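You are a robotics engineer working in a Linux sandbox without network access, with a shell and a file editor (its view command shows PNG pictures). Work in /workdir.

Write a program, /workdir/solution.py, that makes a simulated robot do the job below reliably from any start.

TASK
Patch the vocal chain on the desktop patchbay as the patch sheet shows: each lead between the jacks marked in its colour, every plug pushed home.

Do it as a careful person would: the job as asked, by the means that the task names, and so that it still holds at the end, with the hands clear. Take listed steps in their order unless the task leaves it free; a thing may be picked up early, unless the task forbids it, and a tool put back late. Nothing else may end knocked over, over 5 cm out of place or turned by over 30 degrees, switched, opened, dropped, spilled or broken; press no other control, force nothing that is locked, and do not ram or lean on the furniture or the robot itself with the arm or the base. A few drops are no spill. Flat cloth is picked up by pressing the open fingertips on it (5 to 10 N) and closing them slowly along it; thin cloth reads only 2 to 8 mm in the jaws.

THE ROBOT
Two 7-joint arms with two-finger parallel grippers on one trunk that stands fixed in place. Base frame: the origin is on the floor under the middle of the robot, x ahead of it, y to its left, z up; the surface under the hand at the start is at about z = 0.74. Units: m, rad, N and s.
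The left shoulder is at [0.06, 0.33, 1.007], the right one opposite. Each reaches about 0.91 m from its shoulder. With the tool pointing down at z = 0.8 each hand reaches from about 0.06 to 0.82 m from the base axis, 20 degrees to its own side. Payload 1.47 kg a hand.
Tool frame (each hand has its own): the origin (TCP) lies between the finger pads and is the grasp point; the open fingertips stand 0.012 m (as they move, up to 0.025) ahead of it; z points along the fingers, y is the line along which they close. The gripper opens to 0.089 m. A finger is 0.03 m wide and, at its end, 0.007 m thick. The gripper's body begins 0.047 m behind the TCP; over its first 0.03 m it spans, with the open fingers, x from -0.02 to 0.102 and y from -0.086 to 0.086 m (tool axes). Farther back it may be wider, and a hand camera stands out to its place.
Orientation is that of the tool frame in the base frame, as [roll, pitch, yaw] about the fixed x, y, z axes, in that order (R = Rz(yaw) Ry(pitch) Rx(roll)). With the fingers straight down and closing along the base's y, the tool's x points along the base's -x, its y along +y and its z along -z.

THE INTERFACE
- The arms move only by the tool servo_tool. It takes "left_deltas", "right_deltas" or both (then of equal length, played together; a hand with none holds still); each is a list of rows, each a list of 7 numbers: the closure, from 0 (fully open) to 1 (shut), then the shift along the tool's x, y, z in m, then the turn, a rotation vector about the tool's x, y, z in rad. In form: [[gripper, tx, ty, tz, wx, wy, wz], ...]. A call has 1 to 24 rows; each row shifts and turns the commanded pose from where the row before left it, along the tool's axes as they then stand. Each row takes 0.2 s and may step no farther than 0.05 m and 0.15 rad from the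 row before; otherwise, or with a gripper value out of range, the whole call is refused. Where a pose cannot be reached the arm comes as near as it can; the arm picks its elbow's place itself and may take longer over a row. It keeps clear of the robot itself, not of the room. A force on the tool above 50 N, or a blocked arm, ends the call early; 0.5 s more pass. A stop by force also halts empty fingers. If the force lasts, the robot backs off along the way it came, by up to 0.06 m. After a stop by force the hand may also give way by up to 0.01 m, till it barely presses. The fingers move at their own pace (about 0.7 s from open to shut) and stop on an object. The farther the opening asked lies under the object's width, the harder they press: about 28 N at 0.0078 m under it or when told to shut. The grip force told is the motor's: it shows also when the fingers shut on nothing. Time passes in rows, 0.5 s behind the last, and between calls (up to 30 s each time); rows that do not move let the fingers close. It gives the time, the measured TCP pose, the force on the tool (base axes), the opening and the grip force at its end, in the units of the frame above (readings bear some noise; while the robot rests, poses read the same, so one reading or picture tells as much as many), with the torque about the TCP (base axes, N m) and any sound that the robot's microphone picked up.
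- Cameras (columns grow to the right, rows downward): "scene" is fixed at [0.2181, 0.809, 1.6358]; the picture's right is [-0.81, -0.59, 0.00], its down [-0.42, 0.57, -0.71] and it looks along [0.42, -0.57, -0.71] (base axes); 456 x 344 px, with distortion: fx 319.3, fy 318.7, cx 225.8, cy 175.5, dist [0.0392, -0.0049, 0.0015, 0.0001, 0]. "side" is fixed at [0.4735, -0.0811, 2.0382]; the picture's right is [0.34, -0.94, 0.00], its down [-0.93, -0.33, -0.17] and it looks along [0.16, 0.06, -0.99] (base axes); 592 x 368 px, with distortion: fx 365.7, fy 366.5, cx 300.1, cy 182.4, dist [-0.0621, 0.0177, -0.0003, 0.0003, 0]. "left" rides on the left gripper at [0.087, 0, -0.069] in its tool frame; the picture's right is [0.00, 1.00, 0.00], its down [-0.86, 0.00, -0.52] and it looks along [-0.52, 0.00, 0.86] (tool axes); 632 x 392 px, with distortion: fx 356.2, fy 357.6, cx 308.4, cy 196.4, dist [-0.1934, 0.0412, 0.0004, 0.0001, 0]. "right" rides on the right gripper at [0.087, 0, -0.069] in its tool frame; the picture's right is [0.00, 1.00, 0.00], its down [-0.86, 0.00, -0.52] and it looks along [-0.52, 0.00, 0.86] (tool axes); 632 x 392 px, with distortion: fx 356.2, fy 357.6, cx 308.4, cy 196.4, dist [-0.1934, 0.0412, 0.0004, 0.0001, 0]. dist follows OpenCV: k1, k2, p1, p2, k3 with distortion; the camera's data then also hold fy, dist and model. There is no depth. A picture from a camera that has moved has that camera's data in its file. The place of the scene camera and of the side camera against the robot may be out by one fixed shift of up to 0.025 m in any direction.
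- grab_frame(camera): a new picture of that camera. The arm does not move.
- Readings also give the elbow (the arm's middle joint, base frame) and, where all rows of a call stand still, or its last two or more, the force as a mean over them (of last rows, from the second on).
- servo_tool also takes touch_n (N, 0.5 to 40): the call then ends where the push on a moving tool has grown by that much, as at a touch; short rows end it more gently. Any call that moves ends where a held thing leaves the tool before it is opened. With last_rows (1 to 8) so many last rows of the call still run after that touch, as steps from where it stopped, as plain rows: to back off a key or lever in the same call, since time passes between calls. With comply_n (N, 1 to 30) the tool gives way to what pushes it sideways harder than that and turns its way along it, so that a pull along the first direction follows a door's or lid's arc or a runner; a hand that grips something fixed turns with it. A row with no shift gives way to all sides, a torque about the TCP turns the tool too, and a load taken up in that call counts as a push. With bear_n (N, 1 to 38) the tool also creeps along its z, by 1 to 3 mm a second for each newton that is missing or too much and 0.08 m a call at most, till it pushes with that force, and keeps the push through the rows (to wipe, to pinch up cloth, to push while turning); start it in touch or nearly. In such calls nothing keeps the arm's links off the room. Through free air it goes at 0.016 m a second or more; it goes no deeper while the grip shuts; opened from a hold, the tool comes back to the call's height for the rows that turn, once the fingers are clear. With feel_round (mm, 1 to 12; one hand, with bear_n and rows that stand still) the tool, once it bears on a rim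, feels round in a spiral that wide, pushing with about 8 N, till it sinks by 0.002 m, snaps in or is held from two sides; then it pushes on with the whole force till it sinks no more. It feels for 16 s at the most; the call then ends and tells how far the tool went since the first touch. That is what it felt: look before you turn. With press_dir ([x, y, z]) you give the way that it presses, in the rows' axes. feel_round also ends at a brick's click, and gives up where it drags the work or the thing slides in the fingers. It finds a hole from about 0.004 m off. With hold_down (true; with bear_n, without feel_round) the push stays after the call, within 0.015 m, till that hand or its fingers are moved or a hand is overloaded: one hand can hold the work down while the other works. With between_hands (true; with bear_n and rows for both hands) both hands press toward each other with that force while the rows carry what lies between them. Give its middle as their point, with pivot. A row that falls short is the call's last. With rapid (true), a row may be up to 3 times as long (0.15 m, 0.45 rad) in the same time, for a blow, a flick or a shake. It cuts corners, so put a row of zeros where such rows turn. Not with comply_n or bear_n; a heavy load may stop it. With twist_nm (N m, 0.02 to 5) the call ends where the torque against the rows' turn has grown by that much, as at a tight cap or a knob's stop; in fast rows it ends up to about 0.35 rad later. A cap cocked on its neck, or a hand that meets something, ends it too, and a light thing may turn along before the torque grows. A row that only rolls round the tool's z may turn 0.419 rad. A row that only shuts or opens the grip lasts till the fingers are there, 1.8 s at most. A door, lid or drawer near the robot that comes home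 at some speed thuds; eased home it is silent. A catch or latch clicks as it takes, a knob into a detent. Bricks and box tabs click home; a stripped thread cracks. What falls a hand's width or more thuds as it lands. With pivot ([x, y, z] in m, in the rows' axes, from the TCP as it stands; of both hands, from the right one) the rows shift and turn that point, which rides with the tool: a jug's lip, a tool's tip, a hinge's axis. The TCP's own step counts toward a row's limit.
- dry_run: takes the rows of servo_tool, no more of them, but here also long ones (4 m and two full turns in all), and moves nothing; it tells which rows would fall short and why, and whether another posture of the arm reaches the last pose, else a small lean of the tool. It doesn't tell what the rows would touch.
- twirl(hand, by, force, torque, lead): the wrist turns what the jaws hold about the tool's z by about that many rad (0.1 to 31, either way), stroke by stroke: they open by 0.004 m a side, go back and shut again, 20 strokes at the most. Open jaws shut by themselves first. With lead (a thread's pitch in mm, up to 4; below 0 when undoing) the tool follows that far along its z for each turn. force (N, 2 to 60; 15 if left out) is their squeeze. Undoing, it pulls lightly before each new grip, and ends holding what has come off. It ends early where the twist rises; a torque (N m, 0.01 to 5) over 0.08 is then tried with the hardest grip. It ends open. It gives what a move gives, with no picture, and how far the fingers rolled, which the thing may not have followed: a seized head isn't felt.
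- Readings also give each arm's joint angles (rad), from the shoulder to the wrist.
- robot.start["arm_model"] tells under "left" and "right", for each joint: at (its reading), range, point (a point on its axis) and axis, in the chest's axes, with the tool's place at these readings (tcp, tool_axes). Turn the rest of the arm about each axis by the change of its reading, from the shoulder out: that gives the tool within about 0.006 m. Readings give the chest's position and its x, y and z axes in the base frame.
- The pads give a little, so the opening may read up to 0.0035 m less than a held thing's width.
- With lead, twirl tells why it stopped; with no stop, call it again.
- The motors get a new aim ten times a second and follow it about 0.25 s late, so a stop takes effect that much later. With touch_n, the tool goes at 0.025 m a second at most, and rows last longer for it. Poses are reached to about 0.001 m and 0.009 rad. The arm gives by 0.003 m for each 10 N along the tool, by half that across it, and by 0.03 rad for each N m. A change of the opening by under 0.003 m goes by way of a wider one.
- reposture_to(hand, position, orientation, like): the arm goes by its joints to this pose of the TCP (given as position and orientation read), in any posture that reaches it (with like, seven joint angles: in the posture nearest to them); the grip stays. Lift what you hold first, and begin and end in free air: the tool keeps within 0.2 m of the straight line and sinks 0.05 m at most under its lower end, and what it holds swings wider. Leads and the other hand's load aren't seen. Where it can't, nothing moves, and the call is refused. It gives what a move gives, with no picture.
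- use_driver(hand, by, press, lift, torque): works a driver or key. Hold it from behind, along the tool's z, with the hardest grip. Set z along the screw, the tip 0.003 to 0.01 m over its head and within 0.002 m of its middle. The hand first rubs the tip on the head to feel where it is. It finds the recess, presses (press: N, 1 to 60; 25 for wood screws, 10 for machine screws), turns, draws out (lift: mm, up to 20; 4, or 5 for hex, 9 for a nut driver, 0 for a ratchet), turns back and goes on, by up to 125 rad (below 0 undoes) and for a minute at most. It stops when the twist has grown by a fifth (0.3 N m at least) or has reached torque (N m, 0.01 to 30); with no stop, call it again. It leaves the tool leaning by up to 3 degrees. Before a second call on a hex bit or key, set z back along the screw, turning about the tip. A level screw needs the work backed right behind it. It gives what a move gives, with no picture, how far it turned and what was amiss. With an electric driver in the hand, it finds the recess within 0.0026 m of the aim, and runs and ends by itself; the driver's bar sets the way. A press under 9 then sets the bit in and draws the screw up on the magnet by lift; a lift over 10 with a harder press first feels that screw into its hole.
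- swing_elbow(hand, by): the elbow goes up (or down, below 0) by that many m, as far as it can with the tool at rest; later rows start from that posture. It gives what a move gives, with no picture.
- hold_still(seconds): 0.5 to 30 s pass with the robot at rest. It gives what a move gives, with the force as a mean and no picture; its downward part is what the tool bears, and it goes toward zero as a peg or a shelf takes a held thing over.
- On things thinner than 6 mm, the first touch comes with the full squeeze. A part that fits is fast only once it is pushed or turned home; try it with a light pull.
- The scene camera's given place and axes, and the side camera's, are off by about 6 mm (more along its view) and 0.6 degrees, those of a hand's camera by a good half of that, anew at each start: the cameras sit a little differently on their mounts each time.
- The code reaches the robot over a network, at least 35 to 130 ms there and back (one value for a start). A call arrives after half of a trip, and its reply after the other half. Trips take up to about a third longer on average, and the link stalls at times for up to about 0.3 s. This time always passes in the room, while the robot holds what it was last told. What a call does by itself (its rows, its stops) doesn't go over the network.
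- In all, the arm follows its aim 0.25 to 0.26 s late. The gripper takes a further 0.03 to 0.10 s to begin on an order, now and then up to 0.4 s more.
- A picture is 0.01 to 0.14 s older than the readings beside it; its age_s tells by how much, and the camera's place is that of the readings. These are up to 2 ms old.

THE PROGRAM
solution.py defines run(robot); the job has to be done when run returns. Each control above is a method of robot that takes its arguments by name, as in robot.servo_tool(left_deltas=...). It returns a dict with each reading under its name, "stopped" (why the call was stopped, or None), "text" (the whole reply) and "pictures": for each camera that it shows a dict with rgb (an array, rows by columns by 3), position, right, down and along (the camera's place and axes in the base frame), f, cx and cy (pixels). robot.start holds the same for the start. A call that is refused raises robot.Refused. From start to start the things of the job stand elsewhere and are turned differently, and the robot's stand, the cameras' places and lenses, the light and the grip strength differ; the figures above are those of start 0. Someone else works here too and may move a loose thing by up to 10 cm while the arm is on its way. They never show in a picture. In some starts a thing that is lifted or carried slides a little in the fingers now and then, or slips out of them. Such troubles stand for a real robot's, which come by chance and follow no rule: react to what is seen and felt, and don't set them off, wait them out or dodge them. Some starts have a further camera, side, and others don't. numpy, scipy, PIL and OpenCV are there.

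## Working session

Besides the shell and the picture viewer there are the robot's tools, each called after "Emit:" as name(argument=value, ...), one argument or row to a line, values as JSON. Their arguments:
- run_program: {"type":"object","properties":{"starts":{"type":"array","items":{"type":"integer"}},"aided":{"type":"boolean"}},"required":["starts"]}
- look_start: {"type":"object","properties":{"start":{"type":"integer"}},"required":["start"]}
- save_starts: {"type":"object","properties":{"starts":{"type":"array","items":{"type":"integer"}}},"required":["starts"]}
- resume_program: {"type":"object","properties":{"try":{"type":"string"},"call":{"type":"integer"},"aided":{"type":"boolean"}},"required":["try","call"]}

Start 0 reads:
t: 0.0
left_position: [0.3719, 0.1228, 1.0945]
left_orientation: [3.141, 0.0, 3.142]
left_ft_force: [-0.1, -0.3, -0.4]
left_wrist_torque: [-0.04, -0.01, -0.03]
left_grip_width: 0.089
left_gripper_force: 0.1
left_joint angles: [1.061, -0.38, -0.379, 2.021, -0.138, 1.477, -2.421]
left_elbow: [0.0448, 0.3951, 1.2962]
right_position: [0.4335, -0.162, 1.0404]
right_orientation: [-3.141, 0.0, 3.142]
right_ft_force: [-0.9, 0.2, -0.2]
right_wrist_torque: [0.0, 0.01, -0.01]
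right_grip_width: 0.0888
right_gripper_force: 0.0
right_joint angles: [1.445, -0.394, -0.866, 2.066, -0.305, 1.347, -2.452]
right_elbow: [0.0883, -0.4132, 1.2911]
chest position: [0.0001, -0.0002, 1.0069]
chest axes: [[1.0, 0.0004, 0.0], [-0.0004, 1.0, 0.0], [0.0, 0.0, 1.0]]
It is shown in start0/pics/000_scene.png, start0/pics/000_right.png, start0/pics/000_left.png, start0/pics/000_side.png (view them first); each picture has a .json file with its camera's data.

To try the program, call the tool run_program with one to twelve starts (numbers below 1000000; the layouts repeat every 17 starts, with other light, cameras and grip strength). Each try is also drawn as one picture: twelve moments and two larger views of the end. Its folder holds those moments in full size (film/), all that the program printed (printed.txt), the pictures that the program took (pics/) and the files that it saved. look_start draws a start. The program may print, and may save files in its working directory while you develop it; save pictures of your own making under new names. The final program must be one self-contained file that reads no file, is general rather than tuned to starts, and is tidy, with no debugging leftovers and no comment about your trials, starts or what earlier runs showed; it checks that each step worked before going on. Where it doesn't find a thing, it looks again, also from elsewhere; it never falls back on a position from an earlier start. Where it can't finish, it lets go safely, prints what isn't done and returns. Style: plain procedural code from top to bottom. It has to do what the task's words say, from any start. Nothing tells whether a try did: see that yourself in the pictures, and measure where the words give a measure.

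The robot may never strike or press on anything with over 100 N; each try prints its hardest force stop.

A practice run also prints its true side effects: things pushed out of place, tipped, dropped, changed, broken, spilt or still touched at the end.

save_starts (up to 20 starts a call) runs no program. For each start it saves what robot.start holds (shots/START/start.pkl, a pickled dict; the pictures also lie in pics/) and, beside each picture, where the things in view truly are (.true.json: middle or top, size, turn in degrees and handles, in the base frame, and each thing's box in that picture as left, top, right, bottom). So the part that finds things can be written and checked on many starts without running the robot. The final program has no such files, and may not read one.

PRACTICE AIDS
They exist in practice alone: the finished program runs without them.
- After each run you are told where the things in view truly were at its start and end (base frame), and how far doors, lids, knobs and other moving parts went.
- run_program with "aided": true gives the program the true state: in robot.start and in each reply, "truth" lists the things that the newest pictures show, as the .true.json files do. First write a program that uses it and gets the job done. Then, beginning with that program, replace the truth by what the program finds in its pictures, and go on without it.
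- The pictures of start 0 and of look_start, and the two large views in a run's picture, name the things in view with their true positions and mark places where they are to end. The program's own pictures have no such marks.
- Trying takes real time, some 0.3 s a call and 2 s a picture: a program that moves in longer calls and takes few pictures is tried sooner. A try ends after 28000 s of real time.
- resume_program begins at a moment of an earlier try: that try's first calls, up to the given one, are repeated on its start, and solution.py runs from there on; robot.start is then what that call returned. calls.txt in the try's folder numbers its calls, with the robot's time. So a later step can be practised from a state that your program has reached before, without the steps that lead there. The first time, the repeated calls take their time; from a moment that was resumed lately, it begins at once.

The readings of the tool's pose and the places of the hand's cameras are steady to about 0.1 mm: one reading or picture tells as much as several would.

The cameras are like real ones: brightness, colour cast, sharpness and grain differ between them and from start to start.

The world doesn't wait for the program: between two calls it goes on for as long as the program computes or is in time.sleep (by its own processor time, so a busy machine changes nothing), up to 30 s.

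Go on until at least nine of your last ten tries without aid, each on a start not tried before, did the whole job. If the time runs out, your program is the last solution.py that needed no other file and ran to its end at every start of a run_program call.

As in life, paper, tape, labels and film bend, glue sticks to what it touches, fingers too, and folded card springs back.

```bash
cd /workdir; ls -laR . | head -50; for f in start0/pics/*.json; do echo $f; cat $f; echo; done; nproc; python3 -c "import cv2, scipy, numpy; print(cv2.__version__, scipy.__version__, numpy.__version__)"
```

```text
.:
total 16
drwxr-xr-x  4 agent agent 4096 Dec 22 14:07 .
drwxr-xr-x 22 root  root  4096 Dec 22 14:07 ..
drwxr-xr-x  2 agent agent 4096 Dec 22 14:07 pics
drwxr-xr-x  3 agent agent 4096 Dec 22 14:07 start0

./pics:
total 8
drwxr-xr-x 2 agent agent 4096 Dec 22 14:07 .
drwxr-xr-x 4 agent agent 4096 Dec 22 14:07 ..

./start0:
total 12
drwxr-xr-x 3 agent agent 4096 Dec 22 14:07 .
drwxr-xr-x 4 agent agent 4096 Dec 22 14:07 ..
drwxr-xr-x 2 agent agent 4096 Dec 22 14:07 pics

./start0/pics:
total 1072
drwxr-xr-x 2 agent agent   4096 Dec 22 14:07 .
drwxr-xr-x 3 agent agent   4096 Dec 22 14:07 ..
-rw-r--r-- 1 agent agent    272 Jan  1  1970 000_left.json
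-rw-r--r-- 1 agent agent 283482 Jan  1  1970 000_left.png
-rw-r--r-- 1 agent agent    271 Jan  1  1970 000_right.json
-rw-r--r-- 1 agent agent 280913 Jan  1  1970 000_right.png
-rw-r--r-- 1 agent agent    276 Jan  1  1970 000_scene.json
-rw-r--r-- 1 agent agent 213403 Jan  1  1970 000_scene.png
-rw-r--r-- 1 agent agent    277 Jan  1  1970 000_side.json
-rw-r--r-- 1 agent agent 284819 Jan  1  1970 000_side.png
start0/pics/000_left.json
{"position": [0.2852, 0.1228, 1.1636], "right": [-0.002, 1.0, -0.0005], "down": [0.8562, 0.002, 0.5166], "along": [0.5166, 0.0006, -0.8562], "f": 356.2, "cx": 308.4, "cy": 196.4, "fy": 357.6, "dist": [-0.1934, 0.0412, 0.0004, 0.0001, 0], "model": "radial", "age_s": 0.047}
start0/pics/000_right.json
{"position": [0.347, -0.162, 1.1091], "right": [-0.002, 1.0, 0.0001], "down": [0.8562, 0.0016, 0.5167], "along": [0.5167, 0.0011, -0.8562], "f": 356.2, "cx": 308.4, "cy": 196.4, "fy": 357.6, "dist": [-0.1934, 0.0412, 0.0004, 0.0001, 0], "model": "radial", "age_s": 0.027}
start0/pics/000_scene.json
{"position": [0.2181, 0.809, 1.6358], "right": [-0.8077, -0.5896, 0.0], "down": [-0.4166, 0.5707, -0.7077], "along": [0.4172, -0.5716, -0.7065], "f": 319.3, "cx": 225.8, "cy": 175.5, "fy": 318.7, "dist": [0.0392, -0.0049, 0.0015, 0.0001, 0], "model": "radial", "age_s": 0.021}
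start0/pics/000_side.json
{"position": [0.4735, -0.0811, 2.0382], "right": [0.337, -0.9415, 0.0], "down": [-0.9279, -0.3321, -0.1695], "along": [0.1596, 0.0571, -0.9855], "f": 365.7, "cx": 300.1, "cy": 182.4, "fy": 366.5, "dist": [-0.0621, 0.0177, -0.0003, 0.0003, 0], "model": "radial", "age_s": 0.025}
2
4.12.0 1.16.1 2.3.5
```

View /workdir/start0/pics/000_scene.png

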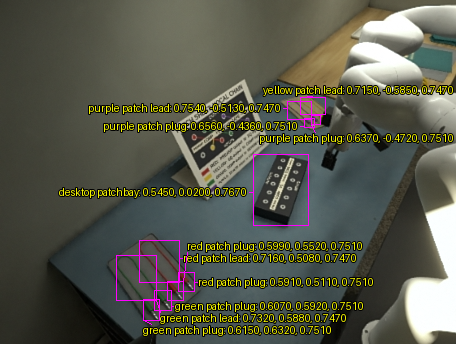

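View /workdir/start0/pics/000_right.png

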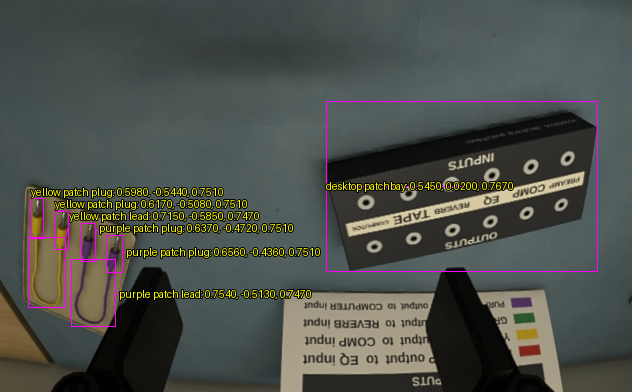

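View /workdir/start0/pics/000_left.png

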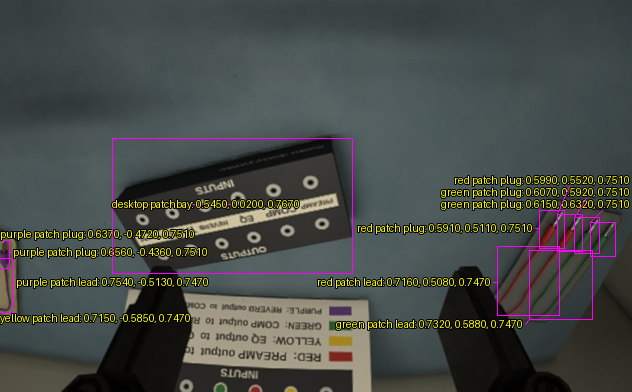

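View /workdir/start0/pics/000_side.png

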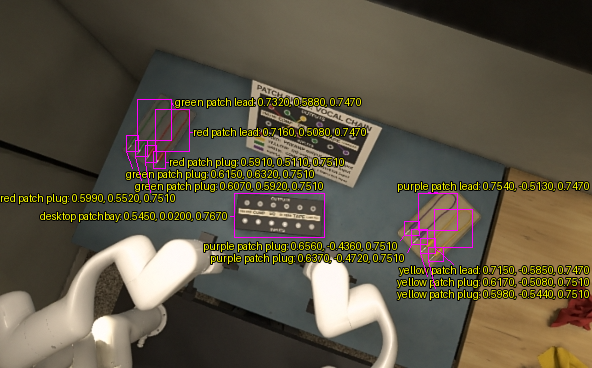

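Emit:
save_starts(
  starts=[0,1,2,3,4,5,6,7,8,9,10,11,12,13,14,15,16],
)

```text
shots/0: start.pkl, pics/000_scene.true.json, pics/000_right.true.json, pics/000_left.true.json, pics/000_side.true.json
shots/1: start.pkl, pics/000_scene.true.json, pics/000_right.true.json, pics/000_left.true.json, pics/000_side.true.json
shots/2: start.pkl, pics/000_scene.true.json, pics/000_right.true.json, pics/000_left.true.json, pics/000_side.true.json
shots/3: start.pkl, pics/000_scene.true.json, pics/000_right.true.json, pics/000_left.true.json, pics/000_side.true.json
shots/4: start.pkl, pics/000_scene.true.json, pics/000_right.true.json, pics/000_left.true.json, pics/000_side.true.json
shots/5: start.pkl, pics/000_scene.true.json, pics/000_right.true.json, pics/000_left.true.json, pics/000_side.true.json
shots/6: start.pkl, pics/000_scene.true.json, pics/000_right.true.json, pics/000_left.true.json, pics/000_side.true.json
shots/7: start.pkl, pics/000_scene.true.json, pics/000_right.true.json, pics/000_left.true.json, pics/000_side.true.json
shots/8: start.pkl, pics/000_scene.true.json, pics/000_right.true.json, pics/000_left.true.json, pics/000_side.true.json
shots/9: start.pkl, pics/000_scene.true.json, pics/000_right.true.json, pics/000_left.true.json, pics/000_side.true.json
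shots/10: start.pkl, pics/000_scene.true.json, pics/000_right.true.json, pics/000_left.true.json, pics/000_side.true.json
shots/11: start.pkl, pics/000_scene.true.json, pics/000_right.true.json, pics/000_left.true.json, pics/000_side.true.json
shots/12: start.pkl, pics/000_scene.true.json, pics/000_right.true.json, pics/000_left.true.json, pics/000_side.true.json
shots/13: start.pkl, pics/000_scene.true.json, pics/000_right.true.json, pics/000_left.true.json, pics/000_side.true.json
shots/14: start.pkl, pics/000_scene.true.json, pics/000_right.true.json, pics/000_left.true.json, pics/000_side.true.json
shots/15: start.pkl, pics/000_scene.true.json, pics/000_right.true.json, pics/000_left.true.json, pics/000_side.true.json
shots/16: start.pkl, pics/000_scene.true.json, pics/000_right.true.json, pics/000_left.true.json, pics/000_side.true.json
```

```bash
cd /workdir; ls -R shots/0; cat shots/0/pics/000_side.true.json; echo; cat shots/0/pics/000_left.true.json; python3 -c "
import pickle
d=pickle.load(open('shots/0/start.pkl','rb'))
for k,v in d.items():
    if k=='pictures':
        for c,p in v.items():
            print(c,{kk:(vv if kk!='rgb' else vv.shape) for kk,vv in p.items()})
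    else: print(k,repr(v))
"
```

```text
shots/0:
pics
start.pkl

shots/0/pics:
000_left.json
000_left.png
000_left.true.json
000_right.json
000_right.png
000_right.true.json
000_scene.json
000_scene.png
000_scene.true.json
000_side.json
000_side.png
000_side.true.json
{"time_s": 0.0, "things": [{"name": "green patch lead", "centre": [0.732, 0.588, 0.747], "corners": [[0.64, 0.585, 0.751], [0.804, 0.561, 0.746], [0.813, 0.587, 0.746], [0.648, 0.625, 0.751]], "top_z": 0.751, "box": [137, 99, 171, 140]}, {"name": "green patch plug", "centre": [0.615, 0.632, 0.751], "size": [0.014, 0.014, 0.072], "yaw": -101.0, "tilt": 90, "foot_top_z": [0.744, 0.758], "box": [126, 135, 138, 151]}, {"name": "green patch plug", "centre": [0.607, 0.592, 0.751], "size": [0.014, 0.014, 0.072], "yaw": -101.0, "tilt": 90, "foot_top_z": [0.744, 0.758], "box": [135, 140, 147, 156]}, {"name": "red patch lead", "centre": [0.716, 0.508, 0.747], "corners": [[0.625, 0.505, 0.751], [0.791, 0.478, 0.746], [0.795, 0.506, 0.746], [0.632, 0.545, 0.751]], "top_z": 0.751, "box": [155, 109, 189, 151]}, {"name": "red patch plug", "centre": [0.599, 0.552, 0.751], "size": [0.014, 0.014, 0.072], "yaw": -101.0, "tilt": 90, "foot_top_z": [0.744, 0.758], "box": [145, 145, 156, 162]}, {"name": "red patch plug", "centre": [0.591, 0.511, 0.751], "size": [0.014, 0.014, 0.072], "yaw": -101.0, "tilt": 90, "foot_top_z": [0.744, 0.758], "box": [153, 151, 165, 168]}, {"name": "purple patch lead", "centre": [0.754, -0.513, 0.747], "corners": [[0.667, -0.488, 0.751], [0.811, -0.561, 0.746], [0.824, -0.534, 0.746], [0.686, -0.452, 0.751]], "top_z": 0.751, "box": [418, 193, 457, 230]}, {"name": "purple patch plug", "centre": [0.656, -0.436, 0.751], "size": [0.014, 0.014, 0.072], "yaw": -118.0, "tilt": 90, "foot_top_z": [0.744, 0.758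], "box": [404, 221, 419, 235]}, {"name": "purple patch plug", "centre": [0.637, -0.472, 0.751], "size": [0.014, 0.014, 0.072], "yaw": -119.0, "tilt": 90, "foot_top_z": [0.744, 0.758], "box": [411, 229, 427, 244]}, {"name": "yellow patch lead", "centre": [0.715, -0.585, 0.747], "corners": [[0.628, -0.56, 0.751], [0.772, -0.633, 0.746], [0.785, -0.606, 0.746], [0.647, -0.524, 0.751]], "top_z": 0.751, "box": [434, 209, 472, 247]}, {"name": "yellow patch plug", "centre": [0.617, -0.508, 0.751], "size": [0.014, 0.014, 0.072], "yaw": -118.0, "tilt": 90, "foot_top_z": [0.744, 0.758], "box": [420, 238, 435, 253]}, {"name": "yellow patch plug", "centre": [0.598, -0.544, 0.751], "size": [0.014, 0.014, 0.072], "yaw": -119.0, "tilt": 90, "foot_top_z": [0.744, 0.758], "box": [428, 247, 443, 261]}, {"name": "desktop patchbay", "centre": [0.545, 0.02, 0.767], "size": [0.3, 0.125, 0.054], "yaw": -76.0, "tilt": 0, "foot_top_z": [0.74, 0.794], "box": [234, 193, 324, 237]}]}
{"time_s": 0.0, "things": [{"name": "green patch lead", "centre": [0.732, 0.588, 0.747], "corners": [[0.64, 0.585, 0.751], [0.804, 0.561, 0.746], [0.813, 0.587, 0.746], [0.648, 0.625, 0.751]], "top_z": 0.751, "box": [529, 250, 592, 319]}, {"name": "green patch plug", "centre": [0.615, 0.632, 0.751], "size": [0.014, 0.014, 0.072], "yaw": -101.0, "tilt": 90, "foot_top_z": [0.744, 0.758], "box": [590, 222, 615, 256]}, {"name": "green patch plug", "centre": [0.607, 0.592, 0.751], "size": [0.014, 0.014, 0.072], "yaw": -101.0, "tilt": 90, "foot_top_z": [0.744, 0.758], "box": [574, 217, 599, 253]}, {"name": "red patch lead", "centre": [0.716, 0.508, 0.747], "corners": [[0.625, 0.505, 0.751], [0.791, 0.478, 0.746], [0.795, 0.506, 0.746], [0.632, 0.545, 0.751]], "top_z": 0.751, "box": [497, 246, 559, 315]}, {"name": "red patch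 plug", "centre": [0.599, 0.552, 0.751], "size": [0.014, 0.014, 0.072], "yaw": -101.0, "tilt": 90, "foot_top_z": [0.744, 0.758], "box": [557, 214, 582, 251]}, {"name": "red patch plug", "centre": [0.591, 0.511, 0.751], "size": [0.014, 0.014, 0.072], "yaw": -101.0, "tilt": 90, "foot_top_z": [0.744, 0.758], "box": [539, 210, 564, 248]}, {"name": "purple patch lead", "centre": [0.754, -0.513, 0.747], "corners": [[0.667, -0.488, 0.751], [0.811, -0.561, 0.746], [0.824, -0.534, 0.746], [0.686, -0.452, 0.751]], "top_z": 0.751, "box": [-16, 258, 12, 312]}, {"name": "purple patch plug", "centre": [0.656, -0.436, 0.751], "size": [0.014, 0.014, 0.072], "yaw": -118.0, "tilt": 90, "foot_top_z": [0.744, 0.758], "box": [-1, 240, 9, 268]}, {"name": "purple patch plug", "centre": [0.637, -0.472, 0.751], "size": [0.014, 0.014, 0.072], "yaw": -119.0, "tilt": 90, "foot_top_z": [0.744, 0.758], "box": [-20, 230, -10, 259]}, {"name": "yellow patch lead", "centre": [0.715, -0.585, 0.747], "corners": [[0.628, -0.56, 0.751], [0.772, -0.633, 0.746], [0.785, -0.606, 0.746], [0.647, -0.524, 0.751]], "top_z": 0.751, "box": [-29, 260, -23, 291]}, {"name": "yellow patch plug", "centre": [0.617, -0.508, 0.751], "size": [0.014, 0.014, 0.072], "yaw": -118.0, "tilt": 90, "foot_top_z": [0.744, 0.758]}, {"name": "yellow patch plug", "centre": [0.598, -0.544, 0.751], "size": [0.014, 0.014, 0.072], "yaw": -119.0, "tilt": 90, "foot_top_z": [0.744, 0.758]}, {"name": "desktop patchbay", "centre": [0.545, 0.02, 0.767], "size": [0.3, 0.125, 0.054], "yaw": -76.0, "tilt": 0, "foot_top_z": [0.74, 0.794], "box": [112, 138, 352, 273]}]}stopped None
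text 't: 0.0\nleft_position: [0.3719, 0.1228, 1.0945]\nleft_orientation: [3.141, 0.0, 3.142]\nleft_ft_force: [-0.1, -0.3, -0.4]\nleft_wrist_torque: [-0.04, -0.01, -0.03]\nleft_grip_width: 0.089\nleft_gripper_force: 0.1\nleft_joint angles: [1.061, -0.38, -0.379, 2.021, -0.138, 1.477, -2.421]\nleft_elbow: [0.0448, 0.3951, 1.2962]\nright_position: [0.4335, -0.162, 1.0404]\nright_orientation: [-3.141, 0.0, 3.142]\nright_ft_force: [-0.9, 0.2, -0.2]\nright_wrist_torque: [0.0, 0.01, -0.01]\nright_grip_width: 0.0888\nright_gripper_force: 0.0\nright_joint angles: [1.445, -0.394, -0.866, 2.066, -0.305, 1.347, -2.452]\nright_elbow: [0.0883, -0.4132, 1.2911]\nchest position: [0.0001, -0.0002, 1.0069]\nchest axes: [[1.0, 0.0004, 0.0], [-0.0004, 1.0, 0.0], [0.0, 0.0, 1.0]]'
t 0.0
left_position [0.3719, 0.1228, 1.0945]
left_orientation [3.141, 0.0, 3.142]
left_ft_force [-0.1, -0.3, -0.4]
left_wrist_torque [-0.04, -0.01, -0.03]
left_grip_width 0.089
left_gripper_force 0.1
left_joint angles [1.061, -0.38, -0.379, 2.021, -0.138, 1.477, -2.421]
left_elbow [0.0448, 0.3951, 1.2962]
right_position [0.4335, -0.162, 1.0404]
right_orientation [-3.141, 0.0, 3.142]
right_ft_force [-0.9, 0.2, -0.2]
right_wrist_torque [0.0, 0.01, -0.01]
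right_grip_width 0.0888
right_gripper_force 0.0
right_joint angles [1.445, -0.394, -0.866, 2.066, -0.305, 1.347, -2.452]
right_elbow [0.0883, -0.4132, 1.2911]
chest position [0.0001, -0.0002, 1.0069]
chest axes [[1.0, 0.0004, 0.0], [-0.0004, 1.0, 0.0], [0.0, 0.0, 1.0]]
scene {'position': array([0.2181, 0.809 , 1.6358]), 'right': array([-0.8077, -0.5896,  0.    ]), 'down': array([-0.4166,  0.5707, -0.7077]), 'along': array([ 0.4172, -0.5716, -0.7065]), 'f': 319.3, 'cx': 225.8, 'cy': 175.5, 'fy': 318.7, 'dist': array([ 0.0392, -0.0049,  0.0015,  0.0001,  0.    ]), 'model': 'radial', 'age_s': 0.021, 'rgb': (344, 456, 3)}
right {'position': array([ 0.347 , -0.162 ,  1.1091]), 'right': array([-2.e-03,  1.e+00,  1.e-04]), 'down': array([0.8562, 0.0016, 0.5167]), 'along': array([ 0.5167,  0.0011, -0.8562]), 'f': 356.2, 'cx': 308.4, 'cy': 196.4, 'fy': 357.6, 'dist': array([-1.934e-01,  4.120e-02,  4.000e-04,  1.000e-04,  0.000e+00]), 'model': 'radial', 'age_s': 0.027, 'rgb': (392, 632, 3)}
left {'position': array([0.2852, 0.1228, 1.1636]), 'right': array([-2.e-03,  1.e+00, -5.e-04]), 'down': array([0.8562, 0.002 , 0.5166]), 'along': array([ 5.166e-01,  6.000e-04, -8.562e-01]), 'f': 356.2, 'cx': 308.4, 'cy': 196.4, 'fy': 357.6, 'dist': array([-1.934e-01,  4.120e-02,  4.000e-04,  1.000e-04,  0.000e+00]), 'model': 'radial', 'age_s': 0.047, 'rgb': (392, 632, 3)}
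side {'position': array([ 0.4735, -0.0811,  2.0382]), 'right': array([ 0.337 , -0.9415,  0.    ]), 'down': array([-0.9279, -0.3321, -0.1695]), 'along': array([ 0.1596,  0.0571, -0.9855]), 'f': 365.7, 'cx': 300.1, 'cy': 182.4, 'fy': 366.5, 'dist': array([-0.0621,  0.0177, -0.0003,  0.0003,  0.    ]), 'model': 'radial', 'age_s': 0.025, 'rgb': (368, 592, 3)}
arm_model {'left': {'at': [1.06116, -0.37978, -0.37821, 2.02161, -0.13788, 1.47602, -2.4206], 'range': [[-3.05433, 3.05433], [-2.02458, 2.05949], [-3.05433, 3.05433], [-0.05236, 3.15905], [-3.05433, 3.05433], [-1.65806, 3.10669], [-3.05433, 3.05433]], 'point': [[0.06, 0.33, 0.0], [0.06, 0.33, 0.0], [0.007, 0.4248, 0.2721], [0.046, 0.3947, 0.2902], [0.3147, 0.173, 0.3342], [0.3147, 0.173, 0.3342], [0.3718, 0.1228, 0.2373]], 'axis': [[0.0, 0.0, -1.0], [0.8729, 0.4879, 0.0], [0.1809, -0.3236, -0.9287], [0.6438, 0.7528, -0.1369], [-0.748, 0.6569, 0.0945], [0.6599, 0.7514, 0.0], [0.0, 0.0001, 1.0]], 'slides': [False, False, False, False, False, False, False], 'tcp': [0.3718, 0.1228, 0.0875], 'tool_axes': [[-1.0, -0.0003, 0.0], [-0.0003, 1.0, -0.0001], [0.0, -0.0001, -1.0]]}, 'right': {'at': [1.44601, -0.39444, -0.86568, 2.06734, -0.30473, 1.34809, -2.45271], 'range': [[-3.05433, 3.05433], [-2.02458, 2.05949], [-3.05433, 3.05433], [-0.05236, 3.15905], [-3.05433, 3.05433], [-1.65806, 3.10669], [-3.05433, 3.05433]], 'point': [[0.06, -0.33, 0.0], [0.06, -0.33, 0.0], [0.046, -0.4417, 0.2705], [0.0896, -0.4155, 0.2836], [0.3747, -0.2106, 0.2801], [0.3747, -0.2106, 0.2801], [0.4334, -0.1623, 0.1831]], 'axis': [[0.0, 0.0, 1.0], [-0.9922, 0.1245, 0.0], [-0.0478, -0.3813, 0.9232], [-0.5555, 0.7783, 0.2927], [0.7527, 0.6203, -0.2208], [-0.636, 0.7717, 0.0], [0.0001, 0.0001, -1.0]], 'slides': [False, False, False, False, False, False, False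], 'tcp': [0.4334, -0.1623, 0.0333], 'tool_axes': [[-1.0, -0.0004, -0.0001], [-0.0004, 1.0, 0.0001], [0.0001, 0.0001, -1.0]]}}
```

```bash
cd /workdir; mkdir -p tmp; cat > tmp/mont.py <<'E'
import pickle, numpy as np, cv2, sys
for cam in ['scene','side','left','right']:
    ims=[]
    for s in range(17):
        d=pickle.load(open(f'shots/{s}/start.pkl','rb'))
        p=d['pictures'].get(cam)
        if p is None: print(s,'no',cam); continue
        im=p['rgb'][:,:,::-1].copy()
        print(s,cam,im.shape,p['position'],p['along'],p['f'])
        im=cv2.resize(im,(480,int(480*im.shape[0]/im.shape[1])))
        c=np.zeros((370,480,3),np.uint8); c[:im.shape[0]]=im[:370]
        cv2.putText(c,str(s),(5,25),0,1,(0,255,255),2)
        ims.append(c)
    while len(ims)%9: ims.append(np.zeros_like(ims[0]))
    for k in range(len(ims)//9):
        cv2.imwrite(f'tmp/m_{cam}_{k}.png',np.vstack([np.hstack(ims[k*9+i*3:k*9+i*3+3]) for i in range(3)]))
E
python3 tmp/mont.py
python3 -c "
import json
for s in range(17):
    t={}
    import glob
    for f in glob.glob(f'shots/{s}/pics/*.true.json'):
        for x in json.load(open(f))['things']:
            t[(x['name'],tuple(x['centre']))]=x
    print(s)
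    for k in sorted(t):
        x=t[k]
        if 'lead' not in x['name']: print('   ',x['name'],x['centre'],x.get('size'),x.get('yaw'),x.get('tilt'),x.get('foot_top_z'))
"
```

```text
0 scene (344, 456, 3) [0.2181 0.809  1.6358] [ 0.4172 -0.5716 -0.7065] 319.3
1 scene (344, 456, 3) [ 0.4457 -0.8997  1.5985] [ 0.2007  0.6972 -0.6882] 308.5
2 scene (344, 456, 3) [0.0234 0.7992 1.4862] [ 0.6008 -0.5283 -0.5999] 367.2
3 scene (344, 456, 3) [0.0674 0.8503 1.4604] [ 0.5085 -0.5992 -0.6183] 411.9
4 scene (344, 456, 3) [ 0.2532 -0.6755  1.7854] [ 0.405   0.4401 -0.8015] 312.1
5 scene (344, 456, 3) [0.3482 0.8983 1.632 ] [ 0.2924 -0.6509 -0.7006] 309.1
6 scene (344, 456, 3) [ 0.1569 -0.8645  2.0566] [ 0.3778  0.5016 -0.7783] 401.4
7 scene (344, 456, 3) [ 0.2739 -1.1297  1.845 ] [ 0.2786  0.6958 -0.6619] 427.8
8 scene (344, 456, 3) [ 0.175  -0.0837  1.9674] [ 0.3995  0.0612 -0.9147] 297.3
9 scene (344, 456, 3) [-0.0563 -0.9073  1.914 ] [ 0.5313  0.4951 -0.6874] 463.4
10 scene (344, 456, 3) [0.1703 0.5714 1.7975] [ 0.4833 -0.3605 -0.7978] 363.2
11 scene (344, 456, 3) [0.2575 0.9498 1.5821] [ 0.3924 -0.6755 -0.6243] 379.6
12 scene (344, 456, 3) [0.2926 0.809  1.6854] [ 0.3388 -0.5772 -0.743 ] 296.9
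13 scene (344, 456, 3) [ 0.4964 -0.8956  1.5627] [ 0.2156  0.7052 -0.6754] 309.2
14 scene (344, 456, 3) [0.2675 0.7508 1.6897] [ 0.4217 -0.4976 -0.758 ] 304.5
15 scene (344, 456, 3) [ 0.104  -0.9126  2.0069] [ 0.461   0.4822 -0.7449] 455.9
16 scene (344, 456, 3) [0.224  0.1564 1.9477] [ 0.3843 -0.1427 -0.9121] 292.0
0 side (368, 592, 3) [ 0.4735 -0.0811  2.0382] [ 0.1596  0.0571 -0.9855] 365.7
1 side (368, 592, 3) [0.1988 0.0734 1.9805] [ 0.3864 -0.0671 -0.9199] 360.9
2 side (368, 592, 3) [ 0.4287 -0.1725  2.0223] [ 0.198   0.1091 -0.9741] 356.1
3 side (368, 592, 3) [0.3812 0.0668 2.0371] [ 0.2264 -0.0523 -0.9726] 358.0
4 side (368, 592, 3) [0.1837 0.0475 1.9867] [ 0.3788 -0.0412 -0.9246] 369.7
5 side (368, 592, 3) [ 0.7708 -0.0459  2.0402] [-0.0953  0.0596 -0.9937] 327.0
6 side (368, 592, 3) [ 0.8628 -0.117   2.0182] [-0.1879  0.0973 -0.9774] 357.5
7 side (368, 592, 3) [ 0.7717 -0.125   2.0269] [-0.105   0.0721 -0.9919] 339.3
8 side (368, 592, 3) [ 0.1284 -0.8679  1.4712] [ 0.5095  0.6019 -0.6149] 342.6
9 side (368, 592, 3) [ 0.3026 -0.0409  2.0087] [ 0.2947 -0.0159 -0.9555] 370.4
10 side (368, 592, 3) [ 0.1513 -0.0326  1.9654] [ 0.3913  0.0147 -0.9201] 371.9
11 side (368, 592, 3) [0.2278 0.1098 2.0136] [ 0.3068 -0.0148 -0.9516] 373.3
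12 side (368, 592, 3) [0.1981 0.0261 2.0062] [ 0.3172  0.0058 -0.9483] 368.7
13 side (368, 592, 3) [ 0.0281 -0.0668  2.277 ] [ 0.3904  0.0299 -0.9202] 473.4
14 side (368, 592, 3) [ 0.1138 -0.9739  1.9315] [ 0.4011  0.5817 -0.7076] 445.8
15 side (368, 592, 3) [ 0.2455 -0.0438  1.9854] [ 0.3492 -0.0128 -0.9369] 373.3
16 side (368, 592, 3) [ 0.8444 -0.2112  1.9841] [-0.1742  0.1216 -0.9772] 320.8
0 left (392, 632, 3) [0.2852 0.1228 1.1636] [ 5.166e-01  6.000e-04 -8.562e-01] 356.2
1 left (392, 632, 3) [0.3616 0.2106 1.0804] [ 5.172e-01 -4.000e-04 -8.558e-01] 356.2
2 left (392, 632, 3) [0.3331 0.1959 1.0899] [ 0.516   0.001  -0.8567] 356.2
3 left (392, 632, 3) [0.3346 0.1915 1.1321] [ 0.5175  0.001  -0.8557] 356.2
4 left (392, 632, 3) [0.3276 0.2052 1.1241] [ 5.168e-01  5.000e-04 -8.561e-01] 356.2
5 left (392, 632, 3) [0.2755 0.1494 1.1508] [ 0.5162  0.     -0.8565] 356.2
6 left (392, 632, 3) [0.3388 0.1823 1.0894] [ 0.5165  0.0014 -0.8563] 356.2
7 left (392, 632, 3) [0.2835 0.1283 1.1482] [ 5.165e-01  3.000e-04 -8.563e-01] 356.2
8 left (392, 632, 3) [0.3303 0.2014 1.1511] [ 5.174e-01 -4.000e-04 -8.557e-01] 356.2
9 left (392, 632, 3) [0.2808 0.134  1.1748] [ 5.162e-01 -5.000e-04 -8.564e-01] 356.2
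10 left (392, 632, 3) [0.279  0.1394 1.1458] [ 0.5166 -0.0009 -0.8562] 356.2
11 left (392, 632, 3) [0.2727 0.156  1.1603] [ 0.5174  0.0009 -0.8558] 356.2
12 left (392, 632, 3) [0.2812 0.1349 1.1678] [ 5.186e-01  1.000e-04 -8.550e-01] 356.2
13 left (392, 632, 3) [0.3379 0.1838 1.0852] [ 5.162e-01  3.000e-04 -8.564e-01] 356.2
14 left (392, 632, 3) [0.2726 0.1563 1.1588] [ 0.5171 -0.0012 -0.8559] 356.2
15 left (392, 632, 3) [0.3533 0.1443 1.116 ] [ 5.188e-01 -4.000e-04 -8.549e-01] 356.2
16 left (392, 632, 3) [0.3554 0.1375 1.1219] [ 0.5158  0.0009 -0.8567] 356.2
0 right (392, 632, 3) [ 0.347  -0.162   1.1091] [ 0.5167  0.0011 -0.8562] 356.2
1 right (392, 632, 3) [ 0.3455 -0.1663  1.1128] [ 5.184e-01 -4.000e-04 -8.552e-01] 356.2
2 right (392, 632, 3) [ 0.3468 -0.1618  1.1425] [ 5.17e-01  7.00e-04 -8.56e-01] 356.2
3 right (392, 632, 3) [ 0.339  -0.182   1.1132] [ 5.184e-01  4.000e-04 -8.552e-01] 356.2
4 right (392, 632, 3) [ 0.3329 -0.1959  1.1063] [ 5.168e-01  5.000e-04 -8.561e-01] 356.2
5 right (392, 632, 3) [ 0.3317 -0.1976  1.0874] [ 5.167e-01 -2.000e-04 -8.562e-01] 356.2
6 right (392, 632, 3) [ 0.2815 -0.1326  1.1572] [ 0.5166  0.0017 -0.8562] 356.2
7 right (392, 632, 3) [ 0.2815 -0.1329  1.1483] [ 5.164e-01  1.000e-04 -8.564e-01] 356.2
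8 right (392, 632, 3) [ 0.2811 -0.1342  1.17  ] [ 5.173e-01 -1.000e-04 -8.558e-01] 356.2
9 right (392, 632, 3) [ 0.3207 -0.2197  1.1592] [ 5.166e-01 -4.000e-04 -8.562e-01] 356.2
10 right (392, 632, 3) [ 0.3318 -0.1984  1.1126] [ 0.5175 -0.0015 -0.8557] 356.2
11 right (392, 632, 3) [ 0.3635 -0.1075  1.1148] [ 0.5176  0.0009 -0.8557] 356.2
12 right (392, 632, 3) [ 0.3317 -0.1983  1.0793] [ 5.191e-01  1.000e-04 -8.548e-01] 356.2
13 right (392, 632, 3) [ 0.3267 -0.2081  1.1522] [ 5.167e-01 -2.000e-04 -8.562e-01] 356.2
14 right (392, 632, 3) [ 0.3517 -0.1487  1.1199] [ 0.5187 -0.0015 -0.855 ] 356.2
15 right (392, 632, 3) [ 0.2731 -0.1537  1.1697] [ 5.189e-01 -5.000e-04 -8.549e-01] 356.2
16 right (392, 632, 3) [ 0.4742 -0.2487  1.0723] [ 5.162e-01  6.000e-04 -8.565e-01] 356.2
0
    desktop patchbay [0.545, 0.02, 0.767] [0.3, 0.125, 0.054] -76.0 0 [0.74, 0.794]
    green patch plug [0.607, 0.592, 0.751] [0.014, 0.014, 0.072] -101.0 90 [0.744, 0.758]
    green patch plug [0.615, 0.632, 0.751] [0.014, 0.014, 0.072] -101.0 90 [0.744, 0.758]
    purple patch plug [0.637, -0.472, 0.751] [0.014, 0.014, 0.072] -119.0 90 [0.744, 0.758]
    purple patch plug [0.656, -0.436, 0.751] [0.014, 0.014, 0.072] -118.0 90 [0.744, 0.758]
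    red patch plug [0.591, 0.511, 0.751] [0.014, 0.014, 0.072] -101.0 90 [0.744, 0.758]
    red patch plug [0.599, 0.552, 0.751] [0.014, 0.014, 0.072] -101.0 90 [0.744, 0.758]
    yellow patch plug [0.598, -0.544, 0.751] [0.014, 0.014, 0.072] -119.0 90 [0.744, 0.758]
    yellow patch plug [0.617, -0.508, 0.751] [0.014, 0.014, 0.072] -118.0 90 [0.744, 0.758]
1
    desktop patchbay [0.588, 0.03, 0.767] [0.3, 0.125, 0.054] -93.0 0 [0.74, 0.794]
    green patch plug [0.566, 0.623, 0.751] [0.014, 0.014, 0.072] -81.0 90 [0.744, 0.758]
    green patch plug [0.572, 0.582, 0.751] [0.014, 0.014, 0.072] -82.0 90 [0.744, 0.758]
    purple patch plug [0.642, -0.457, 0.751] [0.014, 0.014, 0.072] -84.0 90 [0.744, 0.758]
    purple patch plug [0.647, -0.498, 0.751] [0.014, 0.014, 0.072] -84.0 90 [0.744, 0.758]
    red patch plug [0.578, 0.542, 0.751] [0.014, 0.014, 0.072] -81.0 90 [0.744, 0.758]
    red patch plug [0.584, 0.501, 0.751] [0.014, 0.014, 0.072] -82.0 90 [0.744, 0.758]
    yellow patch plug [0.651, -0.539, 0.751] [0.014, 0.014, 0.072] -84.0 90 [0.744, 0.758]
    yellow patch plug [0.656, -0.579, 0.751] [0.014, 0.014, 0.072] -84.0 90 [0.744, 0.758]
2
    desktop patchbay [0.573, 0.017, 0.767] [0.3, 0.125, 0.054] -86.0 0 [0.74, 0.794]
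    green patch plug [0.514, 0.606, 0.751] [0.014, 0.014, 0.072] -85.0 90 [0.744, 0.758]
    green patch plug [0.517, 0.565, 0.751] [0.014, 0.014, 0.072] -85.0 90 [0.744, 0.758]
    purple patch plug [0.618, -0.491, 0.751] [0.014, 0.014, 0.072] -108.0 90 [0.744, 0.758]
    purple patch plug [0.63, -0.451, 0.751] [0.014, 0.014, 0.072] -108.0 90 [0.744, 0.758]
    red patch plug [0.52, 0.524, 0.751] [0.014, 0.014, 0.072] -85.0 90 [0.744, 0.758]
    red patch plug [0.524, 0.483, 0.751] [0.014, 0.014, 0.072] -85.0 90 [0.744, 0.758]
    yellow patch plug [0.593, -0.569, 0.751] [0.014, 0.014, 0.072] -108.0 90 [0.744, 0.758]
    yellow patch plug [0.605, -0.53, 0.751] [0.014, 0.014, 0.072] -108.0 90 [0.744, 0.758]
3
    desktop patchbay [0.546, 0.002, 0.767] [0.3, 0.125, 0.054] -101.0 0 [0.74, 0.794]
    green patch plug [0.592, 0.556, 0.751] [0.014, 0.014, 0.072] -114.0 90 [0.744, 0.758]
    green patch plug [0.608, 0.593, 0.751] [0.014, 0.014, 0.072] -113.0 90 [0.744, 0.758]
    purple patch plug [0.652, -0.478, 0.751] [0.014, 0.014, 0.072] -99.0 90 [0.744, 0.758]
    purple patch plug [0.659, -0.438, 0.751] [0.014, 0.014, 0.072] -99.0 90 [0.744, 0.758]
    red patch plug [0.559, 0.48, 0.751] [0.014, 0.014, 0.072] -114.0 90 [0.744, 0.758]
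    red patch plug [0.575, 0.518, 0.751] [0.014, 0.014, 0.072] -113.0 90 [0.744, 0.758]
    yellow patch plug [0.64, -0.559, 0.751] [0.014, 0.014, 0.072] -99.0 90 [0.744, 0.758]
    yellow patch plug [0.646, -0.519, 0.751] [0.014, 0.014, 0.072] -99.0 90 [0.744, 0.758]
4
    desktop patchbay [0.573, -0.045, 0.767] [0.3, 0.125, 0.054] -98.0 0 [0.74, 0.794]
    green patch plug [0.553, 0.558, 0.751] [0.014, 0.014, 0.072] -114.0 90 [0.744, 0.758]
    green patch plug [0.57, 0.595, 0.751] [0.014, 0.014, 0.072] -113.0 90 [0.744, 0.758]
    purple patch plug [0.592, -0.53, 0.751] [0.014, 0.014, 0.072] -78.0 90 [0.744, 0.758]
    purple patch plug [0.6, -0.57, 0.751] [0.014, 0.014, 0.072] -78.0 90 [0.744, 0.758]
    red patch plug [0.521, 0.483, 0.751] [0.014, 0.014, 0.072] -114.0 90 [0.744, 0.758]
    red patch plug [0.537, 0.52, 0.751] [0.014, 0.014, 0.072] -113.0 90 [0.744, 0.758]
    yellow patch plug [0.609, -0.61, 0.751] [0.014, 0.014, 0.072] -78.0 90 [0.744, 0.758]
    yellow patch plug [0.618, -0.65, 0.751] [0.014, 0.014, 0.072] -78.0 90 [0.744, 0.758]
5
    desktop patchbay [0.565, 0.024, 0.767] [0.3, 0.125, 0.054] -93.0 0 [0.74, 0.794]
    green patch plug [0.67, 0.563, 0.751] [0.014, 0.014, 0.072] -81.0 90 [0.744, 0.758]
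    green patch plug [0.676, 0.523, 0.751] [0.014, 0.014, 0.072] -81.0 90 [0.744, 0.758]
    purple patch plug [0.614, -0.515, 0.751] [0.014, 0.014, 0.072] -95.0 90 [0.744, 0.758]
    purple patch plug [0.617, -0.474, 0.751] [0.014, 0.014, 0.072] -95.0 90 [0.744, 0.758]
    red patch plug [0.683, 0.482, 0.751] [0.014, 0.014, 0.072] -81.0 90 [0.744, 0.758]
    red patch plug [0.69, 0.442, 0.751] [0.014, 0.014, 0.072] -81.0 90 [0.744, 0.758]
    yellow patch plug [0.607, -0.596, 0.751] [0.014, 0.014, 0.072] -95.0 90 [0.744, 0.758]
    yellow patch plug [0.61, -0.556, 0.751] [0.014, 0.014, 0.072] -95.0 90 [0.744, 0.758]
6
    desktop patchbay [0.563, 0.052, 0.767] [0.3, 0.125, 0.054] -91.0 0 [0.74, 0.794]
    green patch plug [0.676, 0.603, 0.751] [0.014, 0.014, 0.072] -98.0 90 [0.744, 0.758]
    green patch plug [0.682, 0.644, 0.751] [0.014, 0.014, 0.072] -98.0 90 [0.744, 0.758]
    purple patch plug [0.664, -0.478, 0.751] [0.014, 0.014, 0.072] -74.0 90 [0.744, 0.758]
    purple patch plug [0.676, -0.517, 0.751] [0.014, 0.014, 0.072] -74.0 90 [0.744, 0.758]
    red patch plug [0.665, 0.522, 0.751] [0.014, 0.014, 0.072] -98.0 90 [0.744, 0.758]
    red patch plug [0.67, 0.563, 0.751] [0.014, 0.014, 0.072] -98.0 90 [0.744, 0.758]
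    yellow patch plug [0.687, -0.557, 0.751] [0.014, 0.014, 0.072] -74.0 90 [0.744, 0.758]
    yellow patch plug [0.698, -0.596, 0.751] [0.014, 0.014, 0.072] -74.0 90 [0.744, 0.758]
7
    desktop patchbay [0.588, 0.025, 0.767] [0.3, 0.125, 0.054] -83.0 0 [0.74, 0.794]
    green patch plug [0.61, 0.579, 0.751] [0.014, 0.014, 0.072] -106.0 90 [0.744, 0.758]
    green patch plug [0.621, 0.618, 0.751] [0.014, 0.014, 0.072] -106.0 90 [0.744, 0.758]
    purple patch plug [0.693, -0.436, 0.751] [0.014, 0.014, 0.072] -85.0 90 [0.744, 0.758]
    purple patch plug [0.696, -0.477, 0.751] [0.014, 0.014, 0.072] -85.0 90 [0.744, 0.758]
    red patch plug [0.587, 0.5, 0.751] [0.014, 0.014, 0.072] -106.0 90 [0.744, 0.758]
    red patch plug [0.598, 0.539, 0.751] [0.014, 0.014, 0.072] -106.0 90 [0.744, 0.758]
    yellow patch plug [0.7, -0.518, 0.751] [0.014, 0.014, 0.072] -85.0 90 [0.744, 0.758]
    yellow patch plug [0.703, -0.558, 0.751] [0.014, 0.014, 0.072] -85.0 90 [0.744, 0.758]
8
    desktop patchbay [0.592, 0.043, 0.767] [0.3, 0.125, 0.054] -80.0 0 [0.74, 0.794]
    green patch plug [0.554, 0.602, 0.751] [0.014, 0.014, 0.072] -116.0 90 [0.744, 0.758]
    green patch plug [0.572, 0.639, 0.751] [0.014, 0.014, 0.072] -116.0 90 [0.744, 0.758]
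    purple patch plug [0.522, -0.529, 0.751] [0.014, 0.014, 0.072] -82.0 90 [0.744, 0.758]
    purple patch plug [0.528, -0.57, 0.751] [0.014, 0.014, 0.072] -82.0 90 [0.744, 0.758]
    red patch plug [0.517, 0.528, 0.751] [0.014, 0.014, 0.072] -116.0 90 [0.744, 0.758]
    red patch plug [0.535, 0.565, 0.751] [0.014, 0.014, 0.072] -116.0 90 [0.744, 0.758]
    yellow patch plug [0.534, -0.61, 0.751] [0.014, 0.014, 0.072] -82.0 90 [0.744, 0.758]
    yellow patch plug [0.539, -0.651, 0.751] [0.014, 0.014, 0.072] -82.0 90 [0.744, 0.758]
9
    desktop patchbay [0.641, -0.076, 0.767] [0.3, 0.125, 0.054] -104.0 0 [0.74, 0.794]
    green patch plug [0.663, 0.57, 0.751] [0.014, 0.014, 0.072] -99.0 90 [0.744, 0.758]
    green patch plug [0.669, 0.61, 0.751] [0.014, 0.014, 0.072] -99.0 90 [0.744, 0.758]
    purple patch plug [0.673, -0.53, 0.751] [0.014, 0.014, 0.072] -102.0 90 [0.744, 0.758]
    purple patch plug [0.681, -0.489, 0.751] [0.014, 0.014, 0.072] -102.0 90 [0.744, 0.758]
    red patch plug [0.649, 0.489, 0.751] [0.014, 0.014, 0.072] -99.0 90 [0.744, 0.758]
    red patch plug [0.656, 0.529, 0.751] [0.014, 0.014, 0.072] -99.0 90 [0.744, 0.758]
    yellow patch plug [0.655, -0.61, 0.751] [0.014, 0.014, 0.072] -102.0 90 [0.744, 0.758]
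    yellow patch plug [0.664, -0.57, 0.751] [0.014, 0.014, 0.072] -102.0 90 [0.744, 0.758]
10
    desktop patchbay [0.577, 0.036, 0.767] [0.3, 0.125, 0.054] -68.0 0 [0.74, 0.794]
    green patch plug [0.593, 0.57, 0.751] [0.014, 0.014, 0.072] -74.0 90 [0.744, 0.758]
    green patch plug [0.604, 0.531, 0.751] [0.014, 0.014, 0.072] -74.0 90 [0.744, 0.758]
    purple patch plug [0.643, -0.556, 0.751] [0.014, 0.014, 0.072] -93.0 90 [0.744, 0.758]
    purple patch plug [0.645, -0.515, 0.751] [0.014, 0.014, 0.072] -93.0 90 [0.744, 0.758]
    red patch plug [0.615, 0.491, 0.751] [0.014, 0.014, 0.072] -74.0 90 [0.744, 0.758]
    red patch plug [0.626, 0.452, 0.751] [0.014, 0.014, 0.072] -74.0 90 [0.744, 0.758]
    yellow patch plug [0.64, -0.638, 0.751] [0.014, 0.014, 0.072] -93.0 90 [0.744, 0.758]
    yellow patch plug [0.641, -0.597, 0.751] [0.014, 0.014, 0.072] -93.0 90 [0.744, 0.758]
11
    desktop patchbay [0.553, 0.037, 0.767] [0.3, 0.125, 0.054] -79.0 0 [0.74, 0.794]
    green patch plug [0.565, 0.616, 0.751] [0.014, 0.014, 0.072] -102.0 90 [0.744, 0.758]
    green patch plug [0.573, 0.656, 0.751] [0.014, 0.014, 0.072] -102.0 90 [0.744, 0.758]
    patch sheet [0.831, -0.015, 0.873] [0.42, 0.193, 0.265] -101.0 0 [0.74, 1.005]
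    purple patch plug [0.583, -0.455, 0.751] [0.014, 0.014, 0.072] -112.0 90 [0.744, 0.758]
    purple patch plug [0.598, -0.417, 0.751] [0.014, 0.014, 0.072] -112.0 90 [0.744, 0.758]
    red patch plug [0.549, 0.535, 0.751] [0.014, 0.014, 0.072] -102.0 90 [0.744, 0.758]
    red patch plug [0.557, 0.575, 0.751] [0.014, 0.014, 0.072] -102.0 90 [0.744, 0.758]
    yellow patch plug [0.552, -0.531, 0.751] [0.014, 0.014, 0.072] -112.0 90 [0.744, 0.758]
    yellow patch plug [0.567, -0.493, 0.751] [0.014, 0.014, 0.072] -112.0 90 [0.744, 0.758]
12
    desktop patchbay [0.548, -0.024, 0.767] [0.3, 0.125, 0.054] -94.0 0 [0.74, 0.794]
    green patch plug [0.547, 0.594, 0.751] [0.014, 0.014, 0.072] -87.0 90 [0.744, 0.758]
    green patch plug [0.55, 0.553, 0.751] [0.014, 0.014, 0.072] -87.0 90 [0.744, 0.758]
    purple patch plug [0.608, -0.523, 0.751] [0.014, 0.014, 0.072] -70.0 90 [0.744, 0.758]
    purple patch plug [0.622, -0.561, 0.751] [0.014, 0.014, 0.072] -70.0 90 [0.744, 0.758]
    red patch plug [0.552, 0.512, 0.751] [0.014, 0.014, 0.072] -87.0 90 [0.744, 0.758]
    red patch plug [0.554, 0.471, 0.751] [0.014, 0.014, 0.072] -87.0 90 [0.744, 0.758]
    yellow patch plug [0.636, -0.6, 0.751] [0.014, 0.014, 0.072] -70.0 90 [0.744, 0.758]
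    yellow patch plug [0.65, -0.638, 0.751] [0.014, 0.014, 0.072] -70.0 90 [0.744, 0.758]
13
    desktop patchbay [0.56, 0.039, 0.767] [0.3, 0.125, 0.054] -87.0 0 [0.74, 0.794]
    green patch plug [0.56, 0.608, 0.751] [0.014, 0.014, 0.072] -105.0 90 [0.744, 0.758]
    green patch plug [0.57, 0.647, 0.751] [0.014, 0.014, 0.072] -105.0 90 [0.744, 0.758]
    purple patch plug [0.676, -0.465, 0.751] [0.014, 0.014, 0.072] -65.0 90 [0.744, 0.758]
    purple patch plug [0.693, -0.502, 0.751] [0.014, 0.014, 0.072] -65.0 90 [0.744, 0.758]
    red patch plug [0.538, 0.529, 0.751] [0.014, 0.014, 0.072] -105.0 90 [0.744, 0.758]
    red patch plug [0.549, 0.568, 0.751] [0.014, 0.014, 0.072] -105.0 90 [0.744, 0.758]
    yellow patch plug [0.711, -0.54, 0.751] [0.014, 0.014, 0.072] -65.0 90 [0.744, 0.758]
    yellow patch plug [0.728, -0.577, 0.751] [0.014, 0.014, 0.072] -65.0 90 [0.744, 0.758]
14
    desktop patchbay [0.575, -0.013, 0.767] [0.3, 0.125, 0.054] -113.0 0 [0.74, 0.794]
    green patch plug [0.544, 0.554, 0.751] [0.014, 0.014, 0.072] -92.0 90 [0.744, 0.758]
    green patch plug [0.545, 0.595, 0.751] [0.014, 0.014, 0.072] -92.0 90 [0.744, 0.758]
    purple patch plug [0.641, -0.443, 0.751] [0.014, 0.014, 0.072] -88.0 90 [0.744, 0.758]
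    purple patch plug [0.643, -0.484, 0.751] [0.014, 0.014, 0.072] -88.0 90 [0.744, 0.758]
    red patch plug [0.541, 0.472, 0.751] [0.014, 0.014, 0.072] -92.0 90 [0.744, 0.758]
    red patch plug [0.542, 0.513, 0.751] [0.014, 0.014, 0.072] -92.0 90 [0.744, 0.758]
    yellow patch plug [0.644, -0.525, 0.751] [0.014, 0.014, 0.072] -88.0 90 [0.744, 0.758]
    yellow patch plug [0.646, -0.566, 0.751] [0.014, 0.014, 0.072] -88.0 90 [0.744, 0.758]
15
    desktop patchbay [0.636, -0.034, 0.767] [0.3, 0.125, 0.054] -110.0 0 [0.74, 0.794]
    green patch plug [0.682, 0.492, 0.751] [0.014, 0.014, 0.072] -106.0 90 [0.744, 0.758]
    green patch plug [0.693, 0.531, 0.751] [0.014, 0.014, 0.072] -106.0 90 [0.744, 0.758]
    purple patch plug [0.661, -0.493, 0.751] [0.014, 0.014, 0.072] -80.0 90 [0.744, 0.758]
    purple patch plug [0.668, -0.533, 0.751] [0.014, 0.014, 0.072] -80.0 90 [0.744, 0.758]
    red patch plug [0.66, 0.413, 0.751] [0.014, 0.014, 0.072] -106.0 90 [0.744, 0.758]
    red patch plug [0.671, 0.452, 0.751] [0.014, 0.014, 0.072] -106.0 90 [0.744, 0.758]
    yellow patch plug [0.675, -0.573, 0.751] [0.014, 0.014, 0.072] -80.0 90 [0.744, 0.758]
    yellow patch plug [0.682, -0.614, 0.751] [0.014, 0.014, 0.072] -80.0 90 [0.744, 0.758]
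16
    desktop patchbay [0.572, -0.097, 0.767] [0.3, 0.125, 0.054] -98.0 0 [0.74, 0.794]
    green patch plug [0.687, 0.532, 0.751] [0.014, 0.014, 0.072] -75.0 90 [0.744, 0.758]
    green patch plug [0.697, 0.492, 0.751] [0.014, 0.014, 0.072] -75.0 90 [0.744, 0.758]
    patch sheet [0.815, -0.081, 0.873] [0.42, 0.193, 0.265] -92.0 0 [0.74, 1.005]
    purple patch plug [0.603, -0.566, 0.751] [0.014, 0.014, 0.072] -71.0 90 [0.744, 0.758]
    purple patch plug [0.616, -0.604, 0.751] [0.014, 0.014, 0.072] -71.0 90 [0.744, 0.758]
    red patch plug [0.708, 0.452, 0.751] [0.014, 0.014, 0.072] -75.0 90 [0.744, 0.758]
    red patch plug [0.718, 0.413, 0.751] [0.014, 0.014, 0.072] -75.0 90 [0.744, 0.758]
    yellow patch plug [0.629, -0.643, 0.751] [0.014, 0.014, 0.072] -71.0 90 [0.744, 0.758]
    yellow patch plug [0.642, -0.682, 0.751] [0.014, 0.014, 0.072] -71.0 90 [0.744, 0.758]
```

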